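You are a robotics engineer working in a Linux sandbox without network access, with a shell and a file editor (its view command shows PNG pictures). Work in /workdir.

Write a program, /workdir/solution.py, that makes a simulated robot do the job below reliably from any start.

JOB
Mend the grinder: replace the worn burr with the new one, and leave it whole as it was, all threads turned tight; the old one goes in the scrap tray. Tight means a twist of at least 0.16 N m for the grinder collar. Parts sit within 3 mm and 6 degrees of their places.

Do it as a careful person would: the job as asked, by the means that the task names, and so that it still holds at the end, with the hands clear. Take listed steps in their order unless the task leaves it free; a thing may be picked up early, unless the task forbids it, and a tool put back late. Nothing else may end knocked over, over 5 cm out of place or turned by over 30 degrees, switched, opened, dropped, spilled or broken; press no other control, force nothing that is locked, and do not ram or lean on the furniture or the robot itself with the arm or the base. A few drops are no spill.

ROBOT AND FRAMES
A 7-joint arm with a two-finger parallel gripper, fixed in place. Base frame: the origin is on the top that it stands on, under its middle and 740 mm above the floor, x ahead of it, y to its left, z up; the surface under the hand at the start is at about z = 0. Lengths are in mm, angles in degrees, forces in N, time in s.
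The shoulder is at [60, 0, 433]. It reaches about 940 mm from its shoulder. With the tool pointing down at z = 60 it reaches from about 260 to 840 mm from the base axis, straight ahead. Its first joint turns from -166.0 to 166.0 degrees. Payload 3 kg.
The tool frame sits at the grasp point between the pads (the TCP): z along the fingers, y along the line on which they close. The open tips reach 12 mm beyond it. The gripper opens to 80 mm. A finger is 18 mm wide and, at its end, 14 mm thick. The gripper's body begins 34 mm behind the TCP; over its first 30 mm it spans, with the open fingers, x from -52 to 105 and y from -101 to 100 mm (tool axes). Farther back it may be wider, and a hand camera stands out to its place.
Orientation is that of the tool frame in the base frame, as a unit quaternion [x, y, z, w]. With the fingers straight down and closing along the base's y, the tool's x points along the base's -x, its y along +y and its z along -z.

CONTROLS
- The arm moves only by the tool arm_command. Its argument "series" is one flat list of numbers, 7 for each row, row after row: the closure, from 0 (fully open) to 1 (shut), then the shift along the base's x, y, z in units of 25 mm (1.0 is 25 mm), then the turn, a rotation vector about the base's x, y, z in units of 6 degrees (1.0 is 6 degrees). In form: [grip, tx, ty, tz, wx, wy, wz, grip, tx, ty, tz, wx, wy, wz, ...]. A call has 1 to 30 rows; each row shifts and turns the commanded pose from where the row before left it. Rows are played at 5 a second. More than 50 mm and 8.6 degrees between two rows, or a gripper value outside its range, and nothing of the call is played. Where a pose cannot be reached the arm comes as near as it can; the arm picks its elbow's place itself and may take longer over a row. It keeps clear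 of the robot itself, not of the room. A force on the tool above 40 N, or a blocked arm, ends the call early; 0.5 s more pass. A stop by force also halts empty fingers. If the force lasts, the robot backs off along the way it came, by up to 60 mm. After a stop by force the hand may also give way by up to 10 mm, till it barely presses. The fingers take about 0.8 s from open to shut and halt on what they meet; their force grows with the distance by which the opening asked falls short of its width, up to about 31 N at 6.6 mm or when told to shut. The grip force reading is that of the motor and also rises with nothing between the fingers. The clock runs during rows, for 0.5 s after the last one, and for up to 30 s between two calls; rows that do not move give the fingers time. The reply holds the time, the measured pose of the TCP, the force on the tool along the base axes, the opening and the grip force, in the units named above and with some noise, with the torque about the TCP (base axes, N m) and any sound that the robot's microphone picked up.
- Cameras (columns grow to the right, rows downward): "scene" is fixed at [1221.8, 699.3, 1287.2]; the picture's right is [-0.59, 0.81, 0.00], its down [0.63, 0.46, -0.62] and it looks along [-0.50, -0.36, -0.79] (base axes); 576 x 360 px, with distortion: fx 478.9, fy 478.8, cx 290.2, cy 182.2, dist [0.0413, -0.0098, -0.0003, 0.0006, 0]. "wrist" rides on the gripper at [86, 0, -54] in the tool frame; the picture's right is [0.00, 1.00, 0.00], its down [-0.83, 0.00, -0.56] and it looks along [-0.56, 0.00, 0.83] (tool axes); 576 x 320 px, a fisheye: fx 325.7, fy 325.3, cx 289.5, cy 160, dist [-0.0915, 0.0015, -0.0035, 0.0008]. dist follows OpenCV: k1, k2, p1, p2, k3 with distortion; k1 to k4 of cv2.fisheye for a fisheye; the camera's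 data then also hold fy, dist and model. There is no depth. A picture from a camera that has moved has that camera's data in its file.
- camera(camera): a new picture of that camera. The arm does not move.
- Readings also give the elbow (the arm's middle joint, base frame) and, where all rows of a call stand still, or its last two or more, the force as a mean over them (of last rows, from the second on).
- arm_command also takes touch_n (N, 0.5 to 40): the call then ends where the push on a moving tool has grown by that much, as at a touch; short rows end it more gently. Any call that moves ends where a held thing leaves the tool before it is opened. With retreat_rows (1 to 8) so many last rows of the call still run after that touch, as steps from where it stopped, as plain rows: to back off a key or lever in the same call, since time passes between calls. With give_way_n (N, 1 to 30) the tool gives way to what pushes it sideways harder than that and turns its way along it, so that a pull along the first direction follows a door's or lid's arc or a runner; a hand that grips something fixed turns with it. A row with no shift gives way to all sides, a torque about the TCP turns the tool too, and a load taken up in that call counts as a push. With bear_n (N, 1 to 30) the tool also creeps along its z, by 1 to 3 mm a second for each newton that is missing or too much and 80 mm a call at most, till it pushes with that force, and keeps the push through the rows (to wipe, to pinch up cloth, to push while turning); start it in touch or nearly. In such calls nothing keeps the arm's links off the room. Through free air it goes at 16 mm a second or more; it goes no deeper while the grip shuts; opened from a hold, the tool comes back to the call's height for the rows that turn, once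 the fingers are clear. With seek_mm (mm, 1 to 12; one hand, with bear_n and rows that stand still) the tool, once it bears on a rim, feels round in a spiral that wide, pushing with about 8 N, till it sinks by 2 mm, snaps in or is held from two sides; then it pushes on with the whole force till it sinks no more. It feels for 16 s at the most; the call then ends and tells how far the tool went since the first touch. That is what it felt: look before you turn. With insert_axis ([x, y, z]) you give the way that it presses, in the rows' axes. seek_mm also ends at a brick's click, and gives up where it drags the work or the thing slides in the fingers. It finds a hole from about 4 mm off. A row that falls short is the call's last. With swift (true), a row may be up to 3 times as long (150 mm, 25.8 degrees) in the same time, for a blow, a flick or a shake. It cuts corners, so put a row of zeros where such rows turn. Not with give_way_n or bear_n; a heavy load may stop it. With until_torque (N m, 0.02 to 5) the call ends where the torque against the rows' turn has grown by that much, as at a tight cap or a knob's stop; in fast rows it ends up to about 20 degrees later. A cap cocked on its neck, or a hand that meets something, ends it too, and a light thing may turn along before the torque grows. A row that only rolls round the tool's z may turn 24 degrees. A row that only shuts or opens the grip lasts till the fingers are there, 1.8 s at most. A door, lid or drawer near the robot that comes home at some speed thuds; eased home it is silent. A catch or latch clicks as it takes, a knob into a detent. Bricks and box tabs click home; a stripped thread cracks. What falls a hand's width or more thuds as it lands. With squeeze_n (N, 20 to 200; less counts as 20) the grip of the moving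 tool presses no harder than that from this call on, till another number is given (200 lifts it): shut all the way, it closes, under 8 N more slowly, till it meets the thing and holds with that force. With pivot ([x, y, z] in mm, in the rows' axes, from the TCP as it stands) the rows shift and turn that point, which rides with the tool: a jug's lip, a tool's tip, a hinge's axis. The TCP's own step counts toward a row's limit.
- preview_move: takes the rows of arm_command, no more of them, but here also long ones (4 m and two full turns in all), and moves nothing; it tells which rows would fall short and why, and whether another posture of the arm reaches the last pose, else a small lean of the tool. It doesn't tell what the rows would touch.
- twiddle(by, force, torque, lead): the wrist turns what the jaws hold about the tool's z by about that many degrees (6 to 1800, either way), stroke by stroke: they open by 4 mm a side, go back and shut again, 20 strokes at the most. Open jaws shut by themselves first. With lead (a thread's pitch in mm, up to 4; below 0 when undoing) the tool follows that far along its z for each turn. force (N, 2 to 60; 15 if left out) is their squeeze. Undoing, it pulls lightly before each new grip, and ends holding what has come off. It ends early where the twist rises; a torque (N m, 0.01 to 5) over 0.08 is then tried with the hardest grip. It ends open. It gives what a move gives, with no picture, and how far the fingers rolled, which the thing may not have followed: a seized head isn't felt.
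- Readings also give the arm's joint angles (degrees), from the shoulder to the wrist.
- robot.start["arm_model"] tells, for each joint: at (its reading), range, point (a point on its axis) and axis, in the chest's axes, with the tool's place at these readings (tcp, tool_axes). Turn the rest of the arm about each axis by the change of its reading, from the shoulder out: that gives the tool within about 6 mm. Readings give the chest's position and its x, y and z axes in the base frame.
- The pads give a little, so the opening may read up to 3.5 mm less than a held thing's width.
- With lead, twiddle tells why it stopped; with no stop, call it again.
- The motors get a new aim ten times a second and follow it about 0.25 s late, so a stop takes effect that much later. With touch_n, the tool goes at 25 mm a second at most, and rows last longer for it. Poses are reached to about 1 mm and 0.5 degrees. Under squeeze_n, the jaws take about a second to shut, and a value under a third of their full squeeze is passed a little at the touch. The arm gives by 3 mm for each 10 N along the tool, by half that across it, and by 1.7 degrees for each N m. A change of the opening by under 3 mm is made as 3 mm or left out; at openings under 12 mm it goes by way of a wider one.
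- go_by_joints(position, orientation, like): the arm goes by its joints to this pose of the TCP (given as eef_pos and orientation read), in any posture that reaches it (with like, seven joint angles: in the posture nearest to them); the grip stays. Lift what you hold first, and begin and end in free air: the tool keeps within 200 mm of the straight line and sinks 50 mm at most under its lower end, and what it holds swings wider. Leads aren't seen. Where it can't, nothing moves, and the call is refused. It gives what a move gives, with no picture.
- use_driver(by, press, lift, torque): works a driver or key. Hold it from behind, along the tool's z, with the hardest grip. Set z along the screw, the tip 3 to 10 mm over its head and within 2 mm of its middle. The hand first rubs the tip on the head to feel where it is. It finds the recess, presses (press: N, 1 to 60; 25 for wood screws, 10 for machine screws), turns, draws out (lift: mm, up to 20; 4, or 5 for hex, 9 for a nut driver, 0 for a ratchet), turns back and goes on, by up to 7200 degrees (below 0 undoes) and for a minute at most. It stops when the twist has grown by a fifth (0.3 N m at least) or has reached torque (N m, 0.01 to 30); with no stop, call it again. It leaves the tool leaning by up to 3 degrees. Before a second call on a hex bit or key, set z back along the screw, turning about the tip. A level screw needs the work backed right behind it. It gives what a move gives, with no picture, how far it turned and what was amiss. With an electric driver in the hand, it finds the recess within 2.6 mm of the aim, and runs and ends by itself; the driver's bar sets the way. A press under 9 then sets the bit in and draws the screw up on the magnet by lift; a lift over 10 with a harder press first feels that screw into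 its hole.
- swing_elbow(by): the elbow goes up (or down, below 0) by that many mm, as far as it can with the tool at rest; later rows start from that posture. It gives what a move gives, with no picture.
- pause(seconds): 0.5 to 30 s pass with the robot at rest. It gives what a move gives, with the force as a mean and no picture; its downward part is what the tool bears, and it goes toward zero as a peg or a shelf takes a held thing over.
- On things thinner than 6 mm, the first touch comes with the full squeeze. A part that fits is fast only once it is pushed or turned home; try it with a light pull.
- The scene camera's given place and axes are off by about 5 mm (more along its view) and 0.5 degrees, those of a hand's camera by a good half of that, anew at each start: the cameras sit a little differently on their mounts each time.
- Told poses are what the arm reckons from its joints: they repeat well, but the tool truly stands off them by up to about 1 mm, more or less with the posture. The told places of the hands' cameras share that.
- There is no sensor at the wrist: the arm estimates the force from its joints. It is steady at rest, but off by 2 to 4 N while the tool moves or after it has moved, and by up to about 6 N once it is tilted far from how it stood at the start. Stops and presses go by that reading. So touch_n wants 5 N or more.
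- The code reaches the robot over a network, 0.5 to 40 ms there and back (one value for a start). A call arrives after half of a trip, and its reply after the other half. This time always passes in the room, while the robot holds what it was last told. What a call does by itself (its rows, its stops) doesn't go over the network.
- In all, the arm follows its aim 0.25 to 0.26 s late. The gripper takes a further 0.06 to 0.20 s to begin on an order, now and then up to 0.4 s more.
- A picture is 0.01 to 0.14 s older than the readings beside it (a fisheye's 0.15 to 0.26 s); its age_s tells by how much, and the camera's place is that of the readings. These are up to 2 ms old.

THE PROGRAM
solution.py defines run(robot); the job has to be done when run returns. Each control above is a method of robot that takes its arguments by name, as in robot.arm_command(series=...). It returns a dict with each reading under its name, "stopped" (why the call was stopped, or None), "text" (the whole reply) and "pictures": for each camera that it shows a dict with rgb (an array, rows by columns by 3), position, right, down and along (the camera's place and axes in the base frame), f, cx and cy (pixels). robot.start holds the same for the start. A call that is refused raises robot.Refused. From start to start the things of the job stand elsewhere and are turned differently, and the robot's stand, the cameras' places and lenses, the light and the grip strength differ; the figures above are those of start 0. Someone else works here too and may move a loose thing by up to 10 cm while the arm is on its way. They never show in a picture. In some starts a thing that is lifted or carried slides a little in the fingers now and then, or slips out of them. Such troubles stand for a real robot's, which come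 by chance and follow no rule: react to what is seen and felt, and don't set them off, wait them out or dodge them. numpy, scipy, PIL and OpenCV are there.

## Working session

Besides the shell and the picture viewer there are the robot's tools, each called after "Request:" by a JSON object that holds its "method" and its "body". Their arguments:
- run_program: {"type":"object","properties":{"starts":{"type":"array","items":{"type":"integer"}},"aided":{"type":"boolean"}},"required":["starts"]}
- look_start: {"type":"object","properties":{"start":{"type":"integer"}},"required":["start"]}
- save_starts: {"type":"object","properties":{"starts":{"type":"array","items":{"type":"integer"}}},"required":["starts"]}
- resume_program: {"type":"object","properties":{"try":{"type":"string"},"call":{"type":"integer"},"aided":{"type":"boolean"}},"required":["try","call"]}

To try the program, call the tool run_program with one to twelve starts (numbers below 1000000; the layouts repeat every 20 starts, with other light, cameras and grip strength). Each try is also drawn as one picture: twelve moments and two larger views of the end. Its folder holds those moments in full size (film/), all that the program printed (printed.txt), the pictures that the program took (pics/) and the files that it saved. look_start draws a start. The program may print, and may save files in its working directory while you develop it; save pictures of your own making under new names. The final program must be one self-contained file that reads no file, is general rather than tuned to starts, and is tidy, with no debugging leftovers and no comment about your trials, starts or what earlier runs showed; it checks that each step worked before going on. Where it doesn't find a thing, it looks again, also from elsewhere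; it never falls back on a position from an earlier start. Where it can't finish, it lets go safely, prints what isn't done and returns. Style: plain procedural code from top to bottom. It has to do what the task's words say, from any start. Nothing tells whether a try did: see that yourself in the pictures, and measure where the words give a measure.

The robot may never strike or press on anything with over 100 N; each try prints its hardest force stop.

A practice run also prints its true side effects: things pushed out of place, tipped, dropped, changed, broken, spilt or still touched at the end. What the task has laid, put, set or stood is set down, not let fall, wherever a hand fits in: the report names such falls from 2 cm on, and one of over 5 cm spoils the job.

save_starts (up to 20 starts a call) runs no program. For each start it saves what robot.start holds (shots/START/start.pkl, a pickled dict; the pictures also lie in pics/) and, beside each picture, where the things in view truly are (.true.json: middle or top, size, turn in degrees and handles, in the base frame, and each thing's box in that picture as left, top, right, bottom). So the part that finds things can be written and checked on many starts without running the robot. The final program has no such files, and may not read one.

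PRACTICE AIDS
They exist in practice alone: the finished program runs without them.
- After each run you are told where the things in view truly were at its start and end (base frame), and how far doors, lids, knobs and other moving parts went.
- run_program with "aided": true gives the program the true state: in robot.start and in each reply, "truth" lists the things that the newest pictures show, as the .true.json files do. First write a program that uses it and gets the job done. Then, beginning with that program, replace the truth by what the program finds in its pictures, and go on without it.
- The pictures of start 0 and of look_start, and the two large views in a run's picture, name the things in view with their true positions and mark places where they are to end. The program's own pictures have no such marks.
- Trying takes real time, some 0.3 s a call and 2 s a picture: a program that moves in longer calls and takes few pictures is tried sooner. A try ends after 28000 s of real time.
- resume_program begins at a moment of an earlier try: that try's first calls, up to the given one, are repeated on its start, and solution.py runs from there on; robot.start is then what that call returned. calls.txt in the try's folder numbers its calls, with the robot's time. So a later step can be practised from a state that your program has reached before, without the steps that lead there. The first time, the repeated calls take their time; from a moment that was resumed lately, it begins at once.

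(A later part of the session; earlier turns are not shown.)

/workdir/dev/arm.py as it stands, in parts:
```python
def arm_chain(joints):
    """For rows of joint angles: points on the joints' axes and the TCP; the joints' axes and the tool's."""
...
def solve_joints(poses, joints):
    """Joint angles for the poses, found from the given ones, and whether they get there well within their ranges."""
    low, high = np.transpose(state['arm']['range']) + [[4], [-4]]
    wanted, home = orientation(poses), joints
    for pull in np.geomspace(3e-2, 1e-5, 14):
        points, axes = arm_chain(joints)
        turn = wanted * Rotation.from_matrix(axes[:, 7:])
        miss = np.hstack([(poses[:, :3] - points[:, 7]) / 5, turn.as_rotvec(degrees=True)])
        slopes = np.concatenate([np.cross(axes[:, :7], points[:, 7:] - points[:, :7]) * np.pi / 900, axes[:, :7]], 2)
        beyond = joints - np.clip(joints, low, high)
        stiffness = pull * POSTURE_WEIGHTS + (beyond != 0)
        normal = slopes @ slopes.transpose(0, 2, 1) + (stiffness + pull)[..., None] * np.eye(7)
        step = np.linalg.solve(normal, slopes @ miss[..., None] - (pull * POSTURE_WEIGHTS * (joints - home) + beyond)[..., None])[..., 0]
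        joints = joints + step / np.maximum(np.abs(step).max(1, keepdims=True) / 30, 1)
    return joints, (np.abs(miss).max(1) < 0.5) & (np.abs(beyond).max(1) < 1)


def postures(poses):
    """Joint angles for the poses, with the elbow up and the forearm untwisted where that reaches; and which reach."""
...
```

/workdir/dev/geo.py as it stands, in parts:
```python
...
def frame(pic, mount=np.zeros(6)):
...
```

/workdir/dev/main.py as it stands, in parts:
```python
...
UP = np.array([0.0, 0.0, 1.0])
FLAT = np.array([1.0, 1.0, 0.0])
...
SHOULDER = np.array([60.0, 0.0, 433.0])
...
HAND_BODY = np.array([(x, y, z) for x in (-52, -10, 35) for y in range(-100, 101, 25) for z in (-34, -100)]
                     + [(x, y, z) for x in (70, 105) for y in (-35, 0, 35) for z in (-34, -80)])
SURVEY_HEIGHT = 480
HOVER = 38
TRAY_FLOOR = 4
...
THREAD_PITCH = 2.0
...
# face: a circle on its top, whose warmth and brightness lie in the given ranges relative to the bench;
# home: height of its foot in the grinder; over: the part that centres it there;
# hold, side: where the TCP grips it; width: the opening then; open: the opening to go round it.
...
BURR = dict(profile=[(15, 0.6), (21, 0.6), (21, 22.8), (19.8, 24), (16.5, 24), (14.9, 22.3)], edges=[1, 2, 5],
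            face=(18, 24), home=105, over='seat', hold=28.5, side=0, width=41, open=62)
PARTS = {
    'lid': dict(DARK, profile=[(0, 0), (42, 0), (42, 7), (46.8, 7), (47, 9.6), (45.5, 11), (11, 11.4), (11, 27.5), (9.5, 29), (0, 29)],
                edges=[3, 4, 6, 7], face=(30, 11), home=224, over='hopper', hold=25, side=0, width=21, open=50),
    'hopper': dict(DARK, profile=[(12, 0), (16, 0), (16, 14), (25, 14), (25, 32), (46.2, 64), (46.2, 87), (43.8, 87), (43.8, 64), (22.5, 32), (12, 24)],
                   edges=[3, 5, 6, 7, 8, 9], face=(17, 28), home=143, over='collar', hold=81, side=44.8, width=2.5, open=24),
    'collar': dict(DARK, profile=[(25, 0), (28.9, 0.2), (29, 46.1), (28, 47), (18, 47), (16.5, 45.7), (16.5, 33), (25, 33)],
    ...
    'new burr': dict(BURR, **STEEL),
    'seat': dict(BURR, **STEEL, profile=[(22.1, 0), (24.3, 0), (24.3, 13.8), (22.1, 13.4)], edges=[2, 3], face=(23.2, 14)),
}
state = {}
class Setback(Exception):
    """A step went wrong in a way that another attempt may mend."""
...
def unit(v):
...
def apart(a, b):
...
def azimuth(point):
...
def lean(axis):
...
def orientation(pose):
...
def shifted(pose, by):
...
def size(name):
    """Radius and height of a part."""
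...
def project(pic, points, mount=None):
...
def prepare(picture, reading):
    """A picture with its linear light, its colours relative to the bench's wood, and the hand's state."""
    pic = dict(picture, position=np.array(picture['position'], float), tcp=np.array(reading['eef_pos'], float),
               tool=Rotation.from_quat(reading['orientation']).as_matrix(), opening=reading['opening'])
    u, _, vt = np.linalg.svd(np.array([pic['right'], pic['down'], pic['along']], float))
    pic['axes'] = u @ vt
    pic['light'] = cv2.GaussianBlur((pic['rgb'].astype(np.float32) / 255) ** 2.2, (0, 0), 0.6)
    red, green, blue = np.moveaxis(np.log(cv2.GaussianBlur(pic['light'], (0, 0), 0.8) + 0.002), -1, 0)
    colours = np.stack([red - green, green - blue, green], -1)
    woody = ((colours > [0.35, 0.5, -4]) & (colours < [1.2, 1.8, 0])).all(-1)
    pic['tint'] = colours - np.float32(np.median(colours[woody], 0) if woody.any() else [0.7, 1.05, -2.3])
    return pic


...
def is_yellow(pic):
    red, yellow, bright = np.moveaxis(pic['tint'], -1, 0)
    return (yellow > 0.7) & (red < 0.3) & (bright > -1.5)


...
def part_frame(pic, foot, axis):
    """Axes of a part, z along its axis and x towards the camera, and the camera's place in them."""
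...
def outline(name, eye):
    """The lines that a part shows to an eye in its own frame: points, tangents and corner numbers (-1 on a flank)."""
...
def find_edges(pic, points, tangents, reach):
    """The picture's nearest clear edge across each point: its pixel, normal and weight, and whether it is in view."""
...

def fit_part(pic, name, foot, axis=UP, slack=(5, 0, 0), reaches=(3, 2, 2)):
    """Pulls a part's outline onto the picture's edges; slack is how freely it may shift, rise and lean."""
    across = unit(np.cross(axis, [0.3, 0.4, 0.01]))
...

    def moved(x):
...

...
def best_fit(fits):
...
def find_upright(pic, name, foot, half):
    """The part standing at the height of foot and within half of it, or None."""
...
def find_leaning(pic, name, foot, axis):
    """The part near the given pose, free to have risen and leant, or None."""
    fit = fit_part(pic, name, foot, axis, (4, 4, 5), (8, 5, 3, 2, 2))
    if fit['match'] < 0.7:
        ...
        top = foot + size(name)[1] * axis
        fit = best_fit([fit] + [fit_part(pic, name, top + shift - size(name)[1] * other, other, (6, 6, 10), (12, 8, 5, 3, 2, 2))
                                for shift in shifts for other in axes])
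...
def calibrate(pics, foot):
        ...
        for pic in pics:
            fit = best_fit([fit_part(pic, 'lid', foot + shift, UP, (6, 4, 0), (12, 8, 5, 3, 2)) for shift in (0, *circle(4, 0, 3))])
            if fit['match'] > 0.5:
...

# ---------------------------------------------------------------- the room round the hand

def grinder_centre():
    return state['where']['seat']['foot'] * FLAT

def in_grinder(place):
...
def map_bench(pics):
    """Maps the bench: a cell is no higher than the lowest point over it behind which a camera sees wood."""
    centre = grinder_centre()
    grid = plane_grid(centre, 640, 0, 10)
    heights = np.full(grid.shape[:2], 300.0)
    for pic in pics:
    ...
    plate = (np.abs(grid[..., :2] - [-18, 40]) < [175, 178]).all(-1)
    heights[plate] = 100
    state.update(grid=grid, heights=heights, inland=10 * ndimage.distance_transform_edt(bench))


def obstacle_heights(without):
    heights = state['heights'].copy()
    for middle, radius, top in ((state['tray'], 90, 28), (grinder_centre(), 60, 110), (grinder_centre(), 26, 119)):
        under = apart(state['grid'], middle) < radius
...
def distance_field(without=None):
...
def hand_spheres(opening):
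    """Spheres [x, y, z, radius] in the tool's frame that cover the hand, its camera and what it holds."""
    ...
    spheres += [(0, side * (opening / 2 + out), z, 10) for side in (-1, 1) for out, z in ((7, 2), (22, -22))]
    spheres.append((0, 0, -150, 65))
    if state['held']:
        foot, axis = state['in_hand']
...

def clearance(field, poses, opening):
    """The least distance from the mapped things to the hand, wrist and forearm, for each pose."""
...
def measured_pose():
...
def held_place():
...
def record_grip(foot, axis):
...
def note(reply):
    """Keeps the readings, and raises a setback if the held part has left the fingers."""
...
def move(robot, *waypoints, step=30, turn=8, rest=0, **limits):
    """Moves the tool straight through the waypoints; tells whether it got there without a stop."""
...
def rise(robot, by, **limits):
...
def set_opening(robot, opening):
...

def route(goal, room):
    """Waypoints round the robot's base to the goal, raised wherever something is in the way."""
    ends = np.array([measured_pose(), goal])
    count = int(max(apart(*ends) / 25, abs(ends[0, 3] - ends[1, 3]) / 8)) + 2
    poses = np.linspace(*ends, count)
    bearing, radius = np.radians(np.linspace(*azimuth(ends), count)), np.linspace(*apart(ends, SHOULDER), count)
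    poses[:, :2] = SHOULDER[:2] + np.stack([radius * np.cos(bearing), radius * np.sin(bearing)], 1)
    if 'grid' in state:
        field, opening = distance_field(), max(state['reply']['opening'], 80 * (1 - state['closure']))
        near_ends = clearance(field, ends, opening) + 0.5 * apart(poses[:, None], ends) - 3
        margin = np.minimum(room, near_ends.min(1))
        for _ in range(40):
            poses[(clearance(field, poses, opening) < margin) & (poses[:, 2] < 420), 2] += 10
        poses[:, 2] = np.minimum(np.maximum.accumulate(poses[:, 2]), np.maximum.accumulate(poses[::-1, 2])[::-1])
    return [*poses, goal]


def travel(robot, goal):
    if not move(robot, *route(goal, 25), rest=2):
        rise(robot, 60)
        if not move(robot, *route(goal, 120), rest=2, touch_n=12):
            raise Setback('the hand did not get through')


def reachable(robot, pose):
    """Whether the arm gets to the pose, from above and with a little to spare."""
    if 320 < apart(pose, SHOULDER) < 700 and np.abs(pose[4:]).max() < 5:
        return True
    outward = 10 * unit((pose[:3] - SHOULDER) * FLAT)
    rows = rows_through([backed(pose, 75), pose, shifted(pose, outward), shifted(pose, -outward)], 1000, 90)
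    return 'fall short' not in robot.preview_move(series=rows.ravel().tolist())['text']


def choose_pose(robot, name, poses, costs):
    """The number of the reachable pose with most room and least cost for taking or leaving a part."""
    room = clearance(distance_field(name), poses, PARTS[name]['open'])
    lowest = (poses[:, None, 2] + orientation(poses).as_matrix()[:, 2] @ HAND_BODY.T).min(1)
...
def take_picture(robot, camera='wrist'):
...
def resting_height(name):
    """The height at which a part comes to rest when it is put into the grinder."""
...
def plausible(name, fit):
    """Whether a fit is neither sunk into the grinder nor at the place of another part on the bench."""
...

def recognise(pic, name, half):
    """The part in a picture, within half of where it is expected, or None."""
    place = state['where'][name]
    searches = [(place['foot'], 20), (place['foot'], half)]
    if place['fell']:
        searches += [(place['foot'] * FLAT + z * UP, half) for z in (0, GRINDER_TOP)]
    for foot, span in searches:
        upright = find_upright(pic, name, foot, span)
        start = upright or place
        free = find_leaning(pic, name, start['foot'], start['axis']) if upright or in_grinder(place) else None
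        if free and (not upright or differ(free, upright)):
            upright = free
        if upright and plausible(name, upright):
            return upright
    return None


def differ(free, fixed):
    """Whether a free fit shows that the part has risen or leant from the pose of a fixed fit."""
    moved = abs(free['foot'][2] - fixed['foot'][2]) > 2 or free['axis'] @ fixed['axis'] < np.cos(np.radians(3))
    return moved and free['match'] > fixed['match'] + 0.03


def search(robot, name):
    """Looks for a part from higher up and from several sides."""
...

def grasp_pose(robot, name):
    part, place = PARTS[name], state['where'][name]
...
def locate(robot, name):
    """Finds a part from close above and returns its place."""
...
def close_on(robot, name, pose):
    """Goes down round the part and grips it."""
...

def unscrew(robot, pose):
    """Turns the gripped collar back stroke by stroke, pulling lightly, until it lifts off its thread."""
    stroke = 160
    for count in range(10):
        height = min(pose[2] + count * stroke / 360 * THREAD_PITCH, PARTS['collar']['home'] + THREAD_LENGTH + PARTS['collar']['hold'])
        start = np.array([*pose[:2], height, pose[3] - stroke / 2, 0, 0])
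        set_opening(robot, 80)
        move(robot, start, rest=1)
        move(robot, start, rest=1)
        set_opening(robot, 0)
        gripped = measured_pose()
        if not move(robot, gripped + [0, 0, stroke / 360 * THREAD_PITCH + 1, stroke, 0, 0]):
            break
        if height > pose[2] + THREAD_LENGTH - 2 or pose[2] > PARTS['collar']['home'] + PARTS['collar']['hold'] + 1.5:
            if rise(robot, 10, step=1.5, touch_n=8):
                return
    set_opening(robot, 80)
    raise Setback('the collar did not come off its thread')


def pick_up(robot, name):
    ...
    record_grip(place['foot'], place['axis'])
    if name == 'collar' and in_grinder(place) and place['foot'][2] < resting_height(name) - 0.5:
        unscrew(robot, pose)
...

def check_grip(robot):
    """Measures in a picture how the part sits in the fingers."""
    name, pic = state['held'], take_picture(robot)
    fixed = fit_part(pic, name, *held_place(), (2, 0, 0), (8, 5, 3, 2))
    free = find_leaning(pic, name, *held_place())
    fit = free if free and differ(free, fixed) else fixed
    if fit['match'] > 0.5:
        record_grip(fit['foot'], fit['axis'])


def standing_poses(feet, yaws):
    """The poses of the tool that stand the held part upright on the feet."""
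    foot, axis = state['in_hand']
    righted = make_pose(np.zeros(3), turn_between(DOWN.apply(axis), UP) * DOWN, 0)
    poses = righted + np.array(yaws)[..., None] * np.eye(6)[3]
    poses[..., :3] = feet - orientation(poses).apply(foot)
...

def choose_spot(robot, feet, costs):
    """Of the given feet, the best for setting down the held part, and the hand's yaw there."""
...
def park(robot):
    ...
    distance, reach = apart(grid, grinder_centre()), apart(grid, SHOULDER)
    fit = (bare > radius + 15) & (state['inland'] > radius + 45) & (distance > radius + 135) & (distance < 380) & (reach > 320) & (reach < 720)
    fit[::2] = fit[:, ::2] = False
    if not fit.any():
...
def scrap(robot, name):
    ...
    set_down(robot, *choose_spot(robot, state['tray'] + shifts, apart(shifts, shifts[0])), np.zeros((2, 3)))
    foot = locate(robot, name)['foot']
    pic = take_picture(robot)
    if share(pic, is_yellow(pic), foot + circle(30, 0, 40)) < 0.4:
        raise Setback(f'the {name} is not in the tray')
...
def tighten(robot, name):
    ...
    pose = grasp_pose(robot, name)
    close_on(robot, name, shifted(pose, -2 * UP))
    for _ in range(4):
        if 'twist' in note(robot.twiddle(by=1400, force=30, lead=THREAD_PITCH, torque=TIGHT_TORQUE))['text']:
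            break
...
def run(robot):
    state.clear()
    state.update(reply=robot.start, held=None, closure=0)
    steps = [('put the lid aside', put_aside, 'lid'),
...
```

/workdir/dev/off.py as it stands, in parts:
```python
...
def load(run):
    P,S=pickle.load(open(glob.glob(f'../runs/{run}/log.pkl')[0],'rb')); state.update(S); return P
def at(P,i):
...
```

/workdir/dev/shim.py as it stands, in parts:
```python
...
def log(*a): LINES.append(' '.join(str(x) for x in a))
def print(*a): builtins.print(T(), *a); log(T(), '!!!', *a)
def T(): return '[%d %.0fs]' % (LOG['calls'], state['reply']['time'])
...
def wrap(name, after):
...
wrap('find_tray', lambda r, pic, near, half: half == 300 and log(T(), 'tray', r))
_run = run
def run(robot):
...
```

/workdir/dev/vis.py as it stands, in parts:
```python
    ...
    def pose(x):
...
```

```bash
cd /workdir/dev && cat > ed.py <<'EOF'
import re
class Ed:
    def __init__(self, f='main.py'): self.f=f; self.s=open(f).read()
    def fn(self, name, new):
        m=re.search(r'^def %s\(.*?(?=\n\n\n|\Z)'%name, self.s, re.S|re.M); assert m, name
        end=m.end()+(3 if not new else 0)
        self.s=self.s[:m.start()]+new.strip('\n')+self.s[end:]
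    def rep(self, a, b, n=1):
        assert self.s.count(a)>=1, a
        assert n==0 or self.s.count(a)==n, (a, self.s.count(a))
        self.s=self.s.replace(a,b)
    def save(self): open(self.f,'w').write(self.s.rstrip('\n')+'\n')
EOF
python - <<'EOF'
from ed import Ed
e=Ed()
e.rep("SURVEY_HEIGHT = 480\n","ELBOW_AND_FOREARM = np.array([0, 0, 1, 0, 1, 0, 0])\nSURVEY_HEIGHT = 480\nSWING_HEIGHT = 340\n")
e.rep("face=(18, 24), home=105, over='seat',","face=(18, 24), home=105, sunk=14, over='seat',")
e.rep("edges=[2, 3], face=(23.2, 14)),","edges=[2, 3], face=(23.2, 14), sunk=0),")
e.rep("# home: height of its foot in the grinder; over:","# home: height of its foot in the grinder; sunk: how much of it is hidden there; over:")
e.rep("""    woody = ((colours > [0.35, 0.5, -4]) & (colours < [1.2, 1.8, 0])).all(-1)
    pic['tint'] = colours - np.float32(np.median(colours[woody], 0) if woody.any() else [0.7, 1.05, -2.3])
""","""    if pic['model'] not in state['wood']:
        brown = ((colours > [0.35, 0.5, -4]) & (colours < [1.2, 1.8, 0])).all(-1)
        state['wood'][pic['model']] = np.median(colours[brown], 0) if brown.any() else np.array([0.7, 1.0, -2.0])
    wood = state['wood'][pic['model']]
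    woody = (np.abs(colours - wood) < [0.2, 0.25, 2]).all(-1)
    pic['tint'] = colours - np.float32(np.median(colours[woody], 0) if woody.mean() > 0.03 else wood)
""")
e.rep("return (yellow > 0.7) & (red < 0.3) & (bright > -1.5)","return (yellow > 0.45 + 1.5 * np.maximum(red, 0)) & (red < 0.3) & (bright > -1.5)")
e.fn('fit_part','''
def fit_part(pic, name, foot, axis=UP, slack=(5, 5, 0, 0, 0, 0), reaches=(3, 2, 2), frame=np.eye(3)):
    """Pulls a part's outline onto the picture's edges; slack is how freely it shifts along and turns about the frame's axes."""
    middle = size(name)[1] / 2
    hidden = PARTS[name].get('sunk', 0) - abs(foot[2] - PARTS[name]['home'])

    def moved(x):
        shift, turn = (x * slack).reshape(2, 3) @ frame.T
        turned = Rotation.from_rotvec(turn, degrees=True).apply(axis)
        return foot + shift + middle * (axis - turned), turned

    def misses(x):
        place, turned = moved(x)
        return ((project(pic, local @ part_frame(pic, place, turned)[0] + place) - uv) * normal).sum(1)

    x = np.zeros(6)
    for reach in reaches:
        axes, eye = part_frame(pic, *moved(x))
        local, tangents, _ = outline(name, eye)
        local, tangents = local[local[:, 2] >= hidden], tangents[local[:, 2] >= hidden]
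        uv, normal, weight, in_view = find_edges(pic, local @ axes + moved(x)[0], tangents @ axes, reach)
        miss = misses(x)
        slopes = np.array([(misses(x + 1e-3 * e) - miss) / 1e-3 if s else 0 * miss for e, s in zip(np.eye(6), slack)])
        for _ in range(3):
            trust = slopes * weight / (1 + (3 * miss / reach) ** 2) / 4
            step = np.linalg.solve(trust @ slopes.T + np.eye(6), trust @ miss + x)
            x, miss = x - step, miss - step @ slopes
    match = (weight * np.exp(-0.5 * miss ** 2)).sum() / max(in_view.sum(), 0.4 * len(in_view))
    return dict(foot=moved(x)[0], axis=moved(x)[1], match=match)
''')
e.rep("(4, 4, 5), (8, 5, 3, 2, 2)","(4, 4, 4, 5, 5, 0), (8, 5, 3, 2, 2)")
e.rep("(6, 6, 10), (12, 8, 5, 3, 2, 2)","(6, 6, 6, 10, 10, 0), (12, 8, 5, 3, 2, 2)")
e.rep("(6, 4, 0), (12, 8, 5, 3, 2)","(6, 6, 4, 0, 0, 0), (12, 8, 5, 3, 2)")
arm=open('arm.py').read().replace('POSTURE_WEIGHTS','ELBOW_AND_FOREARM').replace("np.geomspace(3e-2, 1e-5, 14)","np.geomspace(3e-2, 1e-5, 18)").replace("keepdims=True) / 30, 1)","keepdims=True) / 20, 1)")
e.rep("# ---------------------------------------------------------------- the room round the hand\n","# ---------------------------------------------------------------- the arm\n\n"+arm+"\n\n# ---------------------------------------------------------------- the room round the hand\n")
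e.rep("""    heights[plate] = 100
    state.update(grid=grid, heights=heights, inland=10 * ndimage.distance_transform_edt(bench))
""","""    heights[plate] = 100
    heights[apart(grid, SHOULDER) < 85] = 300
    inland = 10 * ndimage.distance_transform_edt(bench)
    far_rim = (apart(grid, centre) > 470) & (inland < 170) & ~plate
    heights[far_rim] = 300
    state.update(grid=grid, heights=heights, inland=inland)
""")
e.rep("is no higher than the lowest point over it behind which a camera sees wood.\"\"\"","is no higher than the lowest point over it behind which a camera sees wood.\n\n    The far rim of the bench counts as high, since a wall may stand there.\n    \"\"\"")
e.rep("    spheres.append((0, 0, -150, 65))\n","    spheres += [(0, 0, z, 55) for z in (-130, -200)]\n")
e.fn('clearance','''
def clearance(field, poses, joints, opening):
    """The least distance from the mapped things to the hand, wrist and forearm, for each pose."""
    spheres = hand_spheres(opening)
    hand = poses[:, None, :3] + spheres[:, :3] @ orientation(poses).as_matrix().transpose(0, 2, 1)
    points, axes = arm_chain(joints)
    arm = points[:, 5, None] - points[:, 7, None] + ARM_SPHERES[:, :2] @ axes[:, 4:6]
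    leeway = [arm @ Rotation.from_rotvec(turn * axes[:, 6], degrees=True).as_matrix() for turn in (-20, 20)]
    cells = (np.hstack([hand, poses[:, None, :3] + np.hstack(leeway)]) - state['grid'][0, 0])[..., [1, 0, 2]] / 10
    distances = ndimage.map_coordinates(field, np.moveaxis(cells, -1, 0), order=1, mode='nearest')
    return (distances - np.r_[spheres[:, 3], ARM_SPHERES[:, 2], ARM_SPHERES[:, 2]]).min(1)
''')
e.rep("ELBOW_AND_FOREARM = np","ARM_SPHERES = np.array([(0, 0, 55), (0, 80, 55), (-75, 80, 45), (-150, 50, 55), (-230, 0, 65)])  # along joints 5 and 6; radius\nELBOW_AND_FOREARM = np")
e.fn('route','''
def route(goal, room):
    """Waypoints round the robot's base to the goal, raised wherever something is in the way."""
    ends = np.array([measured_pose(), goal])
    count = int(max(apart(*ends) / 25, abs(ends[0, 3] - ends[1, 3]) / 8)) + 2
    poses = np.linspace(*ends, count)
    bearing, radius = np.radians(np.linspace(*azimuth(ends), count)), np.linspace(*apart(ends, SHOULDER), count)
    poses[:, :2] = SHOULDER[:2] + np.stack([radius * np.cos(bearing), radius * np.sin(bearing)], 1)
    if 'grid' in state:
        field, opening = distance_field(), max(state['reply']['opening'], 80 * (1 - state['closure']))
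        joints = solve_joints(poses, np.tile(state['reply']['joint angles'], (count, 1)))[0]
        near_ends = clearance(field, ends, joints[[0, -1]], opening) + 0.5 * apart(poses[:, None], ends) - 3
        margin = np.minimum(room, near_ends.min(1))
        for _ in range(40):
            poses[(clearance(field, poses, joints, opening) < margin) & (poses[:, 2] < SWING_HEIGHT), 2] += 10
        poses[:, 2] = np.minimum(np.maximum.accumulate(poses[:, 2]), np.maximum.accumulate(poses[::-1, 2])[::-1])
    return [*poses, goal]


def high_over(pose):
    """The nearest pose in which the arm can swing freely."""
    outward = (pose[:3] - SHOULDER) * FLAT
    place = SHOULDER * FLAT + unit(outward) * np.clip(np.linalg.norm(outward), 340, 700) + max(pose[2], SWING_HEIGHT) * UP
    return np.array([*place, *pose[3:]])


def swing(robot, goal, joints):
    """Takes the arm by its joints, high over the bench, into the posture that the goal needs."""
    move(robot, *route(high_over(measured_pose()), 25))
    high = high_over(goal)
    like = solve_joints(high[None], joints[None])[0][0]
    try:
        note(robot.go_by_joints(position=high[:3].tolist(), orientation=orientation(high).as_quat().tolist(), like=like.tolist()))
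    except robot.Refused:
        raise Setback('the arm did not get into its posture')
''')
e.fn('travel','''
def travel(robot, goal):
    joints = postures(goal[None])[0][0]
    far = apart(goal, measured_pose()) > 60 or np.abs(goal - measured_pose())[3:].max() > 20
    if far and (np.abs(joints - state['reply']['joint angles']) * ELBOW_AND_FOREARM).max() > (70 if state['held'] else 35):
        swing(robot, goal, joints)
    if not move(robot, *route(goal, 25), step=20 if state['held'] else 35, rest=2):
        rise(robot, 60)
        if not move(robot, *route(goal, 120), rest=2, touch_n=12):
            raise Setback('the hand did not get through')
''')
e.fn('reachable','')
e.fn('choose_pose','''
def choose_pose(name, poses, costs):
    """The number of the reachable pose with most room and least cost for taking or leaving a part."""
    joints, reached = postures(poses)
    room = clearance(distance_field(name), poses, joints, PARTS[name]['open'])
    lowest = (poses[:, None, 2] + orientation(poses).as_matrix()[:, 2] @ HAND_BODY.T).min(1)
    scores = np.minimum(room, 20) + 0.2 * np.minimum(room, 50) - costs - 0.1 * np.abs(joints[:, 4])
    if not (reached & (lowest > 5)).any():
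        raise Setback(f'the place of the {name} is out of reach')
    return np.argmax(np.where(reached & (lowest > 5), scores, -np.inf))
''')
e.rep("choose_pose(robot, ","choose_pose(",2)
e.rep("grasp_pose(robot, name)","grasp_pose(name)",0)
e.rep("choose_spot(robot, ","choose_spot(",3)
e.fn('recognise','''
def recognise(pic, name, half):
    """The part in a picture, within half of where it is expected, or None."""
    place = state['where'][name]
    spot = place['foot'] * FLAT
    if in_grinder(place):
        for span in (20, half):
            fits = [find_upright(pic, name, spot + z * UP, span) for z in {PARTS[name]['home'], resting_height(name)}]
            fit = best_fit(filter(None, fits)) if any(fits) else None
            free = find_leaning(pic, name, (fit or place)['foot'], (fit or place)['axis'])
            if free and (not fit or free['foot'][2] > fit['foot'][2] + 1.8 and free['match'] > fit['match'] + 0.04):
                fit = free
            if fit and plausible(name, fit):
                return fit
    if place['fell'] or not in_grinder(place):
        for span in (20, half):
            fit = find_upright(pic, name, spot, span)
            if fit and apart(fit['foot'], state['tray']) < 65:
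                fit = find_upright(pic, name, fit['foot'] + TRAY_FLOOR * UP, 20)
            if fit and plausible(name, fit):
                return fit
    return None
''')
e.fn('differ','')
e.fn('unscrew','''
def unscrew(robot, pose):
    """Turns the collar back stroke by stroke, pulling lightly, until it lifts off its thread."""
    stroke = 160
    start = pose + [0, 0, 2, -stroke / 2, 0, 0]
    for _ in range(10):
        set_opening(robot, 80)
        move(robot, start, rest=1)
        move(robot, start, rest=1)
        set_opening(robot, 0)
        record_grip(pose[:3] * FLAT + (resting_height('collar') - 0.5) * UP, UP)
        if not move(robot, measured_pose() + [0, 0, stroke / 360 * THREAD_PITCH + 1, stroke, 0, 0]):
            break
        if rise(robot, 8, step=1.5, touch_n=8):
            state['screwed'] = False
            return
    set_opening(robot, 80)
    raise Setback('the collar did not come off its thread')
''')
e.rep("if name == 'collar' and in_grinder(place) and place['foot'][2] < resting_height(name) - 0.5:","if name == 'collar' and state['screwed']:")
e.fn('check_grip','''
def check_grip(robot):
    """Measures in a picture how the part sits in the fingers, in case it has slid or turned between them."""
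    name, pic = state['held'], take_picture(robot)
    foot, axis = held_place()
    fit = fit_part(pic, name, foot, axis, (1.5, 0.7, 0, 0, 0, 0), (5, 3, 2), pic['tool'])
    starts = [(pic['tool'] @ [x, 0, z], Rotation.from_rotvec(pic['tool'][:, 1] * turn, degrees=True))
              for x, z in ((0, 0), (0, 5), (0, 10), (0, 15), (-5, 4), (5, 4)) for turn in (0, -9, 9, -18, 18)]
    slid = best_fit([fit_part(pic, name, pic['tcp'] + shift + turn.apply(foot - pic['tcp']), turn.apply(axis),
                              (3, 0.7, 3, 0.7, 5, 0), (8, 5, 3, 2), pic['tool']) for shift, turn in starts])
    if slid['match'] > fit['match'] + 0.08:
        fit = slid
    if fit['match'] > 0.5:
        record_grip(fit['foot'], fit['axis'])
''')
e.rep("""    fit = (bare > radius + 15) & (state['inland'] > radius + 45) & (distance > radius + 135) & (distance < 380) & (reach > 320) & (reach < 720)
""","""    fit = (bare > radius + 15) & (state['inland'] > radius + 45) & (distance > radius + 110) & (distance < 350) & (reach > 290) & (reach < 740)
""")
e.rep("""    close_on(robot, name, shifted(pose, -2 * UP))
""","""    close_on(robot, name, shifted(pose, -2 * UP))
    state['screwed'] = True
""")
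e.rep("state.update(reply=robot.start, held=None, closure=0)","state.update(reply=robot.start, arm=robot.start['arm_model'], wood={}, held=None, closure=0, screwed=True)")
e.rep("""    foot = locate(robot, name)['foot']
    pic = take_picture(robot)
""","""    foot = locate(robot, name)['foot']
    pic = take_picture(robot)
""")
e.save()
s=open('off.py').read()
s=s.replace("state.update(S); return P","state.update(S); state['wood']={}; state['arm']=pickle.load(open('../shots/0/start.pkl','rb'))['arm_model']; prepare(*P[0][:2]); prepare(*P[1][:2]); return P")
open('off.py','w').write(s)
EOF
cat > t10.py <<'EOF'
from off import *
class R:
    pass
for r in sys.argv[1:]:
    P=load(r)
    for i in range(len(P)):
        if P[i][2]['held'] and P[i][1]['eef_pos'][2]!=0 and abs(P[i][1]['eef_pos'][2]-190)>3:
            pic,x=at(P,i); name=x['held']; foot,axis=held_place(); t=time.time()
            fit = fit_part(pic, name, foot, axis, (1.5, 0.7, 0, 0, 0, 0), (5, 3, 2), pic['tool'])
            starts = [(pic['tool'] @ [x, 0, z], Rotation.from_rotvec(pic['tool'][:, 1] * turn, degrees=True))
              for x, z in ((0, 0), (0, 5), (0, 10), (0, 15), (-5, 4), (5, 4)) for turn in (0, -9, 9, -18, 18)]
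            slid = best_fit([fit_part(pic, name, pic['tcp'] + shift + turn.apply(foot - pic['tcp']), turn.apply(axis),
                              (3, 0.7, 3, 0.7, 5, 0), (8, 5, 3, 2), pic['tool']) for shift, turn in starts])
            tr=[v for k,v in x['truth'].items() if name in k and not (name=='hopper' and 'lid' in k)]
            def err(f): return (f['foot']+f['axis']*size(name)[1]/2-tr[0]['centre'])@pic['tool'] if tr else None
            print(r[-2:],i,name,'%.2f %.2f'%(fit['match'],slid['match']),err(fit),err(slid),'lean %.1f'%lean(slid['axis']),tr and tr[0]['tilt'],'%.1fs'%(time.time()-t))
EOF
python t10.py 021_start38 021_start15
```

```text
38 12 lid 0.83 0.85 [-0.5 -0.5  0.7] [-0.6 -0.5  0.9] lean 0.2 0 0.5s
38 15 hopper 0.71 0.74 [ 0.1 -1.  -0.1] [ 0.1 -0.8  0.1] lean 0.7 1 0.9s
38 20 collar 0.85 0.90 [-0.3 -0.7  0.3] [-0.9 -0.7  0.9] lean 0.2 0 0.4s
38 23 ring 0.76 0.78 [-0.7 -0.9 -0.3] [-1.4 -0.9 -0. ] lean 1.2 0 0.3s
38 27 worn burr 0.79 0.82 [-1.  -0.6 -0.4] [-0.6 -0.6 -0.8] lean 0.4 0 0.4s
38 35 new burr 0.88 0.89 [-1.2  0.7 -0. ] [-1.3  0.7 -0.1] lean 0.5 0 0.4s
38 39 ring 0.70 0.74 [-1.2 -0.9  0.4] [-1.5 -0.9  0.3] lean 1.3 0 0.3s
38 49 hopper 0.61 0.72 [-1.3 -1.3  0.5] [-0.7 -0.7 -0.5] lean 0.4 0 1.0s
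38 53 lid 0.18 0.74 [  0.1   0.3 -13.3] [-1.  -0.1 -0.3] lean 0.1 0 0.6s
38 54 lid 0.44 0.54 [ 3.2  1.2 -9.8] [ 2.   0.3 -7.4] lean 4.1 8 0.6s
15 12 lid 0.82 0.85 [-0.7  0.2 -0. ] [-0.8  0.2  0.4] lean 0.3 0 0.6s
15 15 hopper 0.68 0.71 [ 0.4 -0.2 -0.1] [ 0.8  0.1 -0.1] lean 0.7 0 1.1s
15 18 collar 0.60 0.74 [-0.5 -0.2 -1.4] [-1.6 -0.1  0. ] lean 1.9 0 0.5s
15 21 ring 0.81 0.84 [-0.3 -0.3  0.1] [-0.8 -0.3  0.4] lean 0.6 0 0.4s
15 25 worn burr 0.80 0.80 [-0.7 -0.2 -0.1] [-0.6 -0.2 -0.2] lean 0.4 0 0.4s
15 35 new burr 0.55 0.89 [-2.6  0.1  2.2] [-1.1  0.3  0.4] lean 0.5 1 0.5s
15 36 new burr 0.45 0.90 [-4.4  0.3  2.1] [-1.8  0.5  0.5] lean 3.7 4 0.5s
15 37 new burr 0.56 0.88 [-0.9 -0.4  0.3] [-1.2 -0.4 -0. ] lean 6.2 7 0.4s
15 42 ring 0.69 0.72 [-0.7  0.2  0. ] [-1.6  0.2  0.5] lean 1.3 0 0.4s
15 52 hopper 0.57 0.72 [-0.8 -1.1  0.2] [-0.2 -0.5 -0.4] lean 0.6 0 1.1s
15 56 lid 0.81 0.81 [-1.  -0.5 -0.1] [-1.  -0.5 -0. ] lean 0.5 0 0.6s
```

```bash
cd /workdir/dev && python - <<'EOF'
from ed import Ed
e=Ed()
e.rep("""        unscrew(robot, pose)
    state['held'] = name
""","""        unscrew(robot, pose)
    state['in_hand'][:, 1] = -PARTS[name]['side'], 0
    state['held'] = name
""")
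e.save()
s=open('shim.py').read()
s=s.replace("_run = run","wrap('swing', lambda r, robot, goal, joints: log(T(), 'swing', np.round(joints), np.round(state['reply']['joint angles'])))\n_run = run")
s=s.replace("def print(*a): builtins.print(T(), *a);","def print(*a): builtins.print(T(), *[str(x)[:90] if 'Traceback' not in str(x) else x for x in a]);")
open('shim.py','w').write(s)
EOF
cat main.py shim.py > ../solution.py && cd .. && python -c "import solution"
```

```text
(no output)
```

Request:
{"method": "run_program", "body": {"starts": [0,10,15,2,18,9,17,1,4,6,16,19], "aided": true}}

```text
start 0: the program ran to its end; ended at 132 s after 69 calls; force stops 0; side effects: none; picture: runs/022_start0/film.png
truly, at the start (base frame, mm): new burr middle [598.0, 260.0, 12.0], turned 89.0 degrees; bean hopper middle [470.0, 160.0, 187.0], turned -180.0 degrees; hopper lid middle [470.0, 160.0, 239.0], turned -180.0 degrees; grinder collar middle [470.0, 160.0, 133.0], turned -180.0 degrees; scrap tray top [240.0, 220.0, 4.0], turned -180.0 degrees; grinder body middle [470.0, 188.0, 64.0], turned -180.0 degrees; scrap tray middle [240.0, 220.0, 14.0], turned -180.0 degrees
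truly, at the end (base frame, mm): new burr middle [598.0, 260.0, 12.0], turned 89.0 degrees; pressure ring middle [470.0, 160.0, 132.0], turned -180.0 degrees; bean hopper middle [456.0, -19.0, 35.0], turned 164.0 degrees; hopper lid middle [361.0, 10.0, 15.0], turned 176.0 degrees; grinder collar middle [470.0, 160.0, 133.0], turned -180.0 degrees; scrap tray top [240.0, 220.0, 4.0], turned -180.0 degrees
[46 84s] the hopper slipped out of the fingers; trying again
[68 130s] Giving up: the hopper was not found. Not done: put the hopper aside, unscrew the collar, put the ring aside, scrap the worn burr, put in 
[69 132s] real 106 s, cpu 14

start 10: the program ran to its end; ended at 351 s after 184 calls; force stops 0; side effects: none; picture: runs/022_start10/film.png
truly, at the start (base frame, mm): new burr middle [279.0, -32.0, 12.0], turned -158.0 degrees; bean hopper middle [430.0, 90.0, 187.0], turned 0.0 degrees; hopper lid middle [430.0, 90.0, 239.0], turned 0.0 degrees; grinder collar middle [430.0, 90.0, 133.0], turned 0.0 degrees; scrap tray top [660.0, 30.0, 4.0], turned 0.0 degrees; grinder body middle [430.0, 63.0, 64.0], turned 0.0 degrees
truly, at the end (base frame, mm): new burr middle [331.0, -41.0, 12.0], turned -159.0 degrees; pressure ring middle [581.0, 159.0, 8.0], turned 109.0 degrees; bean hopper middle [761.0, 200.0, 44.0], turned 19.0 degrees; hopper lid middle [580.0, 281.0, 15.0], turned -1.0 degrees; grinder collar middle [541.0, 420.0, 24.0], turned -25.0 degrees; worn burr middle [662.0, 32.0, 16.0], turned 5.0 degrees; scrap tray top [660.0, 30.0, 4.0], turned 0.0 degrees; grinder body middle [430.0, 62.0, 64.0], turned 0.0 degrees; scrap tray middle [660.0, 30.0, 14.0], turned 0.0 degrees; leaflet middle [113.0, 329.0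, 133.0], turned -1.0 degrees
[160 325s] the arm did not get into its posture; trying again
[162 327s] the arm did not get into its posture; trying again
[164 329s] the arm did not get into its posture; trying again
[166 331s] the arm did not get into its posture; trying again
[168 333s] the arm did not get into its posture; trying again
[170 335s] the arm did not get into its posture; trying again
[171 336s] Giving up: the arm did not get into its posture. Not done: put in the new burr, put back the ring, put back the collar, tighten the collar, put back 
[177 351s] real 300 s, cpu 18

start 15: the program ran to its end; ended at 454 s after 243 calls; force stops 0; side effects: none; picture: runs/022_start15/film.png
truly, at the start (base frame, mm): new burr middle [160.0, -173.0, 12.0], turned 43.0 degrees; bean hopper middle [403.0, -276.0, 187.0], turned -45.0 degrees; hopper lid middle [403.0, -276.0, 239.0], turned -45.0 degrees; grinder collar middle [403.0, -276.0, 133.0], turned -45.0 degrees; scrap tray top [523.0, -481.0, 4.0], turned -45.0 degrees; leaflet middle [343.0, 120.0, 133.0], turned -55.0 degrees; grinder body middle [384.0, -295.0, 64.0], turned -45.0 degrees
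truly, at the end (base frame, mm): new burr middle [160.0, -173.0, 12.0], turned 43.0 degrees; pressure ring middle [233.0, -245.0, 8.0], turned -76.0 degrees; bean hopper middle [693.0, -86.0, 44.0], turned 91.0 degrees; hopper lid middle [652.0, -265.0, 15.0], turned -45.0 degrees; grinder collar middle [673.0, -406.0, 24.0], turned -65.0 degrees; worn burr middle [526.0, -481.0, 16.0], turned -37.0 degrees; scrap tray top [523.0, -481.0, 4.0], turned -45.0 degrees; scrap tray middle [523.0, -481.0, 14.0], turned -45.0 degrees; grinder body middle [384.0, -295.0, 64.0], turned -45.0 degrees
[156 312s] the worn burr was not seen clearly; trying again
[173 340s] the worn burr was not seen clearly; trying again
[190 368s] the worn burr was not seen clearly; trying again
[207 396s] the worn burr was not seen clearly; trying again
[224 423s] the worn burr was not seen clearly; trying again
[241 451s] the worn burr was not seen clearly; trying again
[242 453s] Giving up: the worn burr was not seen clearly. Not done: scrap the worn burr, put in the new burr, put back the ring, put back the collar, tighten 
[243 454s] real 380 s, cpu 31

start 2: the program ran to its end; ended at 449 s after 245 calls; force stops 0; side effects: none; picture: runs/022_start2/film.png
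truly, at the start (base frame, mm): new burr middle [181.0, -229.0, 12.0], turned -10.0 degrees; bean hopper middle [403.0, -276.0, 187.0], turned -45.0 degrees; hopper lid middle [403.0, -276.0, 239.0], turned -45.0 degrees; grinder collar middle [403.0, -276.0, 133.0], turned -45.0 degrees; scrap tray top [523.0, -481.0, 4.0], turned -45.0 degrees
truly, at the end (base frame, mm): new burr middle [181.0, -229.0, 12.0], turned -10.0 degrees; pressure ring middle [274.0, -206.0, 8.0], turned -95.0 degrees; bean hopper middle [373.0, -67.0, 44.0], turned 58.0 degrees; hopper lid middle [634.0, -206.0, 15.0], turned -41.0 degrees; grinder collar middle [614.0, -346.0, 24.0], turned -63.0 degrees; worn burr middle [526.0, -482.0, 16.0], turned -37.0 degrees; scrap tray top [523.0, -481.0, 4.0], turned -45.0 degrees; scrap tray middle [523.0, -481.0, 14.0], turned -45.0 degrees; grinder body middle [384.0, -295.0, 64.0], turned -45.0 degrees
[158 309s] the worn burr was not seen clearly; trying again
[175 336s] the worn burr was not seen clearly; trying again
[192 364s] the worn burr was not seen clearly; trying again
[209 391s] the worn burr was not seen clearly; trying again
[226 419s] the worn burr was not seen clearly; trying again
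[243 446s] the worn burr was not seen clearly; trying again
[244 448s] Giving up: the worn burr was not seen clearly. Not done: scrap the worn burr, put in the new burr, put back the ring, put back the collar, tighten 
[245 449s] real 377 s, cpu 32

start 18: the program ran to its end; ended at 559 s after 250 calls; force stops 0; side effects: none; picture: runs/022_start18/film.png
truly, at the start (base frame, mm): new burr middle [287.0, 137.0, 12.0], turned -27.0 degrees; bean hopper middle [480.0, 90.0, 187.0], turned 0.0 degrees; hopper lid middle [480.0, 90.0, 239.0], turned 0.0 degrees; grinder collar middle [480.0, 90.0, 133.0], turned 0.0 degrees; scrap tray top [710.0, 30.0, 4.0], turned 0.0 degrees; grinder body middle [480.0, 62.0, 64.0], turned 0.0 degrees
truly, at the end (base frame, mm): bean hopper middle [480.0, 90.0, 187.0], turned -134.0 degrees; hopper lid middle [480.0, 90.0, 239.0], turned 0.0 degrees; grinder collar middle [480.0, 90.0, 133.0], turned -40.0 degrees; worn burr middle [713.0, 31.0, 16.0], turned 6.0 degrees; scrap tray top [710.0, 30.0, 4.0], turned 0.0 degrees; grinder body middle [480.0, 62.0, 64.0], turned 0.0 degrees
[249 558s] The grinder is mended.
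[250 559s] real 490 s, cpu 24

start 9: the program ran to its end; ended at 988 s after 450 calls; force stops 0; side effects: none; picture: runs/022_start9/film.png
truly, at the start (base frame, mm): new burr middle [724.0, -279.0, 12.0], turned 70.0 degrees; bean hopper middle [445.0, -219.0, 187.0], turned 135.0 degrees; hopper lid middle [445.0, -219.0, 239.0], turned 135.0 degrees; grinder collar middle [445.0, -219.0, 133.0], turned 135.0 degrees; scrap tray top [325.0, -14.0, 4.0], turned 135.0 degrees; grinder body middle [465.0, -200.0, 64.0], turned 135.0 degrees; leaflet middle [413.0, -596.0, 133.0], turned 141.0 degrees
truly, at the end (base frame, mm): bean hopper middle [445.0, -219.0, 187.0], turned 138.0 degrees; hopper lid middle [446.0, -219.0, 239.0], turned 135.0 degrees; grinder collar middle [445.0, -219.0, 133.0], turned 110.0 degrees; worn burr middle [322.0, -12.0, 16.0], turned 146.0 degrees; scrap tray top [325.0, -14.0, 4.0], turned 135.0 degrees; grinder body middle [465.0, -200.0, 64.0], turned 135.0 degrees
[179 362s] the worn burr was not seen clearly; trying again
[212 437s] the worn burr was not seen clearly; trying again
[245 512s] the worn burr was not seen clearly; trying again
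[293 618s] the worn burr was not seen clearly; trying again
[449 987s] The grinder is mended.
[450 988s] real 715 s, cpu 48

start 17: the program ran to its end; ended at 639 s after 284 calls; force stops 0; side effects: none; picture: runs/022_start17/film.png
truly, at the start (base frame, mm): new burr middle [232.0, 706.0, 12.0], turned 39.0 degrees; bean hopper middle [219.0, 445.0, 187.0], turned -135.0 degrees; hopper lid middle [219.0, 445.0, 239.0], turned -135.0 degrees; grinder collar middle [219.0, 445.0, 133.0], turned -135.0 degrees; scrap tray top [14.0, 325.0, 4.0], turned -135.0 degrees
truly, at the end (base frame, mm): bean hopper middle [219.0, 445.0, 187.0], turned -135.0 degrees; hopper lid middle [220.0, 446.0, 239.0], turned -135.0 degrees; grinder collar middle [219.0, 445.0, 133.0], turned -175.0 degrees; worn burr middle [14.0, 324.0, 16.0], turned -123.0 degrees; scrap tray top [14.0, 325.0, 4.0], turned -135.0 degrees; grinder body middle [200.0, 465.0, 64.0], turned -135.0 degrees
[169 335s] the fingers did not close on the ring; trying again
[187 379s] the arm did not get into its posture; trying again
[282 637s] The grinder is mended.
[283 638s] real 541 s, cpu 28

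start 1: the program ran to its end; ended at 322 s after 143 calls; force stops 0; side effects: none; picture: runs/022_start1/film.png
truly, at the start (base frame, mm): new burr middle [269.0, 221.0, 12.0], turned -95.0 degrees; bean hopper middle [276.0, 403.0, 187.0], turned 45.0 degrees; hopper lid middle [276.0, 403.0, 239.0], turned 45.0 degrees; grinder collar middle [276.0, 403.0, 133.0], turned 45.0 degrees; scrap tray top [481.0, 523.0, 4.0], turned 45.0 degrees
truly, at the end (base frame, mm): new burr middle [269.0, 221.0, 12.0], turned -95.0 degrees; pressure ring middle [276.0, 403.0, 132.0], turned 45.0 degrees; bean hopper middle [288.0, 693.0, 44.0], turned 162.0 degrees; hopper lid middle [386.0, 653.0, 15.0], turned 62.0 degrees; grinder collar middle [276.0, 403.0, 133.0], turned 45.0 degrees; worn burr middle [276.0, 403.0, 117.0], turned 45.0 degrees; scrap tray top [481.0, 523.0, 4.0], turned 45.0 degrees; grinder body middle [295.0, 384.0, 64.0], turned 45.0 degrees; scrap tray middle [481.0, 523.0, 14.0], turned 45.0 degrees
[48 95s] the hopper did not go down into its place; trying again
[73 154s] the hopper was not seen clearly; trying again
[90 195s] the hopper was not seen clearly; trying again
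[107 236s] the hopper was not seen clearly; trying again
[124 278s] the hopper was not seen clearly; trying again
[141 319s] the hopper was not seen clearly; trying again
[142 321s] Giving up: the hopper was not seen clearly. Not done: put the hopper aside, unscrew the collar, put the ring aside, scrap the worn burr, put in 
[143 322s] real 216 s, cpu 28

start 4: the program ran to its end; ended at 684 s after 340 calls; force stops 0; side effects: none; picture: runs/022_start4/film.png
truly, at the start (base frame, mm): new burr middle [206.0, 287.0, 12.0], turned -25.0 degrees; bean hopper middle [276.0, 403.0, 187.0], turned 45.0 degrees; hopper lid middle [276.0, 403.0, 239.0], turned 45.0 degrees; grinder collar middle [276.0, 403.0, 133.0], turned 45.0 degrees; scrap tray top [481.0, 523.0, 4.0], turned 45.0 degrees
truly, at the end (base frame, mm): pressure ring middle [275.0, 402.0, 132.0], turned 44.0 degrees; bean hopper middle [85.0, 313.0, 44.0], turned 86.0 degrees; hopper lid middle [346.0, 614.0, 15.0], turned 33.0 degrees; grinder collar middle [275.0, 402.0, 133.0], turned 4.0 degrees; worn burr middle [481.0, 527.0, 16.0], turned 49.0 degrees; scrap tray top [481.0, 524.0, 4.0], turned 45.0 degrees; leaflet middle [-33.0, 468.0, 133.0], turned 50.0 degrees; grinder body middle [294.0, 383.0, 64.0], turned 44.0 degrees
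[156 307s] the worn burr was not seen clearly; trying again
[173 335s] the worn burr was not seen clearly; trying again
[273 572s] the fingers did not close on the hopper; trying again
[286 593s] the fingers did not close on the hopper; trying again
[299 616s] the fingers did not close on the hopper; trying again
[312 637s] the fingers did not close on the hopper; trying again
[325 660s] the fingers did not close on the hopper; trying again
[338 681s] the fingers did not close on the hopper; trying again
[339 682s] Giving up: the fingers did not close on the hopper. Not done: put back the hopper, put back the lid
[340 684s] real 559 s, cpu 35

start 6: the program ran to its end; ended at 460 s after 248 calls; force stops 0; side effects: none; picture: runs/022_start6/film.png
truly, at the start (base frame, mm): new burr middle [288.0, 215.0, 12.0], turned -83.0 degrees; bean hopper middle [311.0, 368.0, 187.0], turned 45.0 degrees; hopper lid middle [311.0, 368.0, 239.0], turned 45.0 degrees; grinder collar middle [311.0, 368.0, 133.0], turned 45.0 degrees; scrap tray top [516.0, 488.0, 4.0], turned 45.0 degrees; leaflet middle [-50.0, 418.0, 133.0], turned 39.0 degrees
truly, at the end (base frame, mm): new burr middle [288.0, 215.0, 12.0], turned -83.0 degrees; pressure ring middle [462.0, 618.0, 8.0], turned 92.0 degrees; bean hopper middle [102.0, 298.0, 44.0], turned 176.0 degrees; hopper lid middle [361.0, 617.0, 15.0], turned 39.0 degrees; grinder collar middle [301.0, 698.0, 24.0], turned 5.0 degrees; worn burr middle [516.0, 491.0, 16.0], turned 52.0 degrees; scrap tray top [516.0, 488.0, 4.0], turned 45.0 degrees; scrap tray middle [516.0, 488.0, 14.0], turned 45.0 degrees; grinder body middle [331.0, 348.0, 64.0], turned 45.0 degrees
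[159 316s] the worn burr was not seen clearly; trying again
[176 343s] the worn burr was not seen clearly; trying again
[193 371s] the worn burr was not seen clearly; trying again
[212 402s] the worn burr was not seen clearly; trying again
[229 429s] the worn burr was not seen clearly; trying again
[246 457s] the worn burr was not seen clearly; trying again
[247 458s] Giving up: the worn burr was not seen clearly. Not done: scrap the worn burr, put in the new burr, put back the ring, put back the collar, tighten 
[248 460s] real 382 s, cpu 31

start 16: the program ran to its end; ended at 442 s after 241 calls; force stops 0; side effects: none; picture: runs/022_start16/film.png
truly, at the start (base frame, mm): new burr middle [282.0, 252.0, 12.0], turned 25.0 degrees; bean hopper middle [276.0, 403.0, 187.0], turned 45.0 degrees; hopper lid middle [276.0, 403.0, 239.0], turned 45.0 degrees; grinder collar middle [276.0, 403.0, 133.0], turned 45.0 degrees; scrap tray top [481.0, 523.0, 4.0], turned 45.0 degrees; grinder body middle [295.0, 384.0, 64.0], turned 45.0 degrees
truly, at the end (base frame, mm): new burr middle [282.0, 252.0, 12.0], turned 25.0 degrees; pressure ring middle [226.0, 573.0, 8.0], turned 13.0 degrees; bean hopper middle [65.0, 391.0, 44.0], turned 59.0 degrees; hopper lid middle [306.0, 653.0, 15.0], turned 38.0 degrees; grinder collar middle [406.0, 653.0, 24.0], turned 51.0 degrees; worn burr middle [482.0, 526.0, 16.0], turned 49.0 degrees; scrap tray top [481.0, 523.0, 4.0], turned 45.0 degrees; scrap tray middle [481.0, 523.0, 14.0], turned 45.0 degrees; grinder body middle [295.0, 384.0, 64.0], turned 45.0 degrees
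[154 302s] the worn burr was not seen clearly; trying again
[171 329s] the worn burr was not seen clearly; trying again
[188 356s] the worn burr was not seen clearly; trying again
[205 384s] the worn burr was not seen clearly; trying again
[222 411s] the worn burr was not seen clearly; trying again
[239 439s] the worn burr was not seen clearly; trying again
[240 440s] Giving up: the worn burr was not seen clearly. Not done: scrap the worn burr, put in the new burr, put back the ring, put back the collar, tighten 
[241 442s] real 373 s, cpu 31

start 19: the program ran to its end; ended at 672 s after 324 calls; force stops 0; side effects: none; picture: runs/022_start19/film.png
truly, at the start (base frame, mm): new burr middle [290.0, 205.0, 12.0], turned 84.0 degrees; bean hopper middle [276.0, 403.0, 187.0], turned 45.0 degrees; hopper lid middle [276.0, 403.0, 239.0], turned 45.0 degrees; grinder collar middle [276.0, 403.0, 133.0], turned 45.0 degrees; scrap tray top [481.0, 523.0, 4.0], turned 45.0 degrees; grinder body middle [295.0, 384.0, 64.0], turned 45.0 degrees
truly, at the end (base frame, mm): pressure ring middle [275.0, 402.0, 132.0], turned 40.0 degrees; bean hopper middle [105.0, 293.0, 44.0], turned 51.0 degrees; hopper lid middle [266.0, 653.0, 15.0], turned 41.0 degrees; grinder collar middle [276.0, 403.0, 133.0], turned -86.0 degrees; worn burr middle [480.0, 526.0, 16.0], turned 50.0 degrees; scrap tray top [481.0, 523.0, 4.0], turned 45.0 degrees; leaflet middle [-168.0, 387.0, 133.0], turned 37.0 degrees; grinder body middle [295.0, 383.0, 64.0], turned 45.0 degrees
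[156 312s] the arm did not get into its posture; trying again
[210 415s] the collar slipped out of the fingers; trying again
[256 560s] the fingers did not close on the hopper; trying again
[269 584s] the fingers did not close on the hopper; trying again
[282 606s] the fingers did not close on the hopper; trying again
[295 627s] the fingers did not close on the hopper; trying again
[308 648s] the fingers did not close on the hopper; trying again
[321 669s] the fingers did not close on the hopper; trying again
[322 670s] Giving up: the fingers did not close on the hopper. Not done: put back the hopper, put back the lid
[323 672s] real 548 s, cpu 31
```

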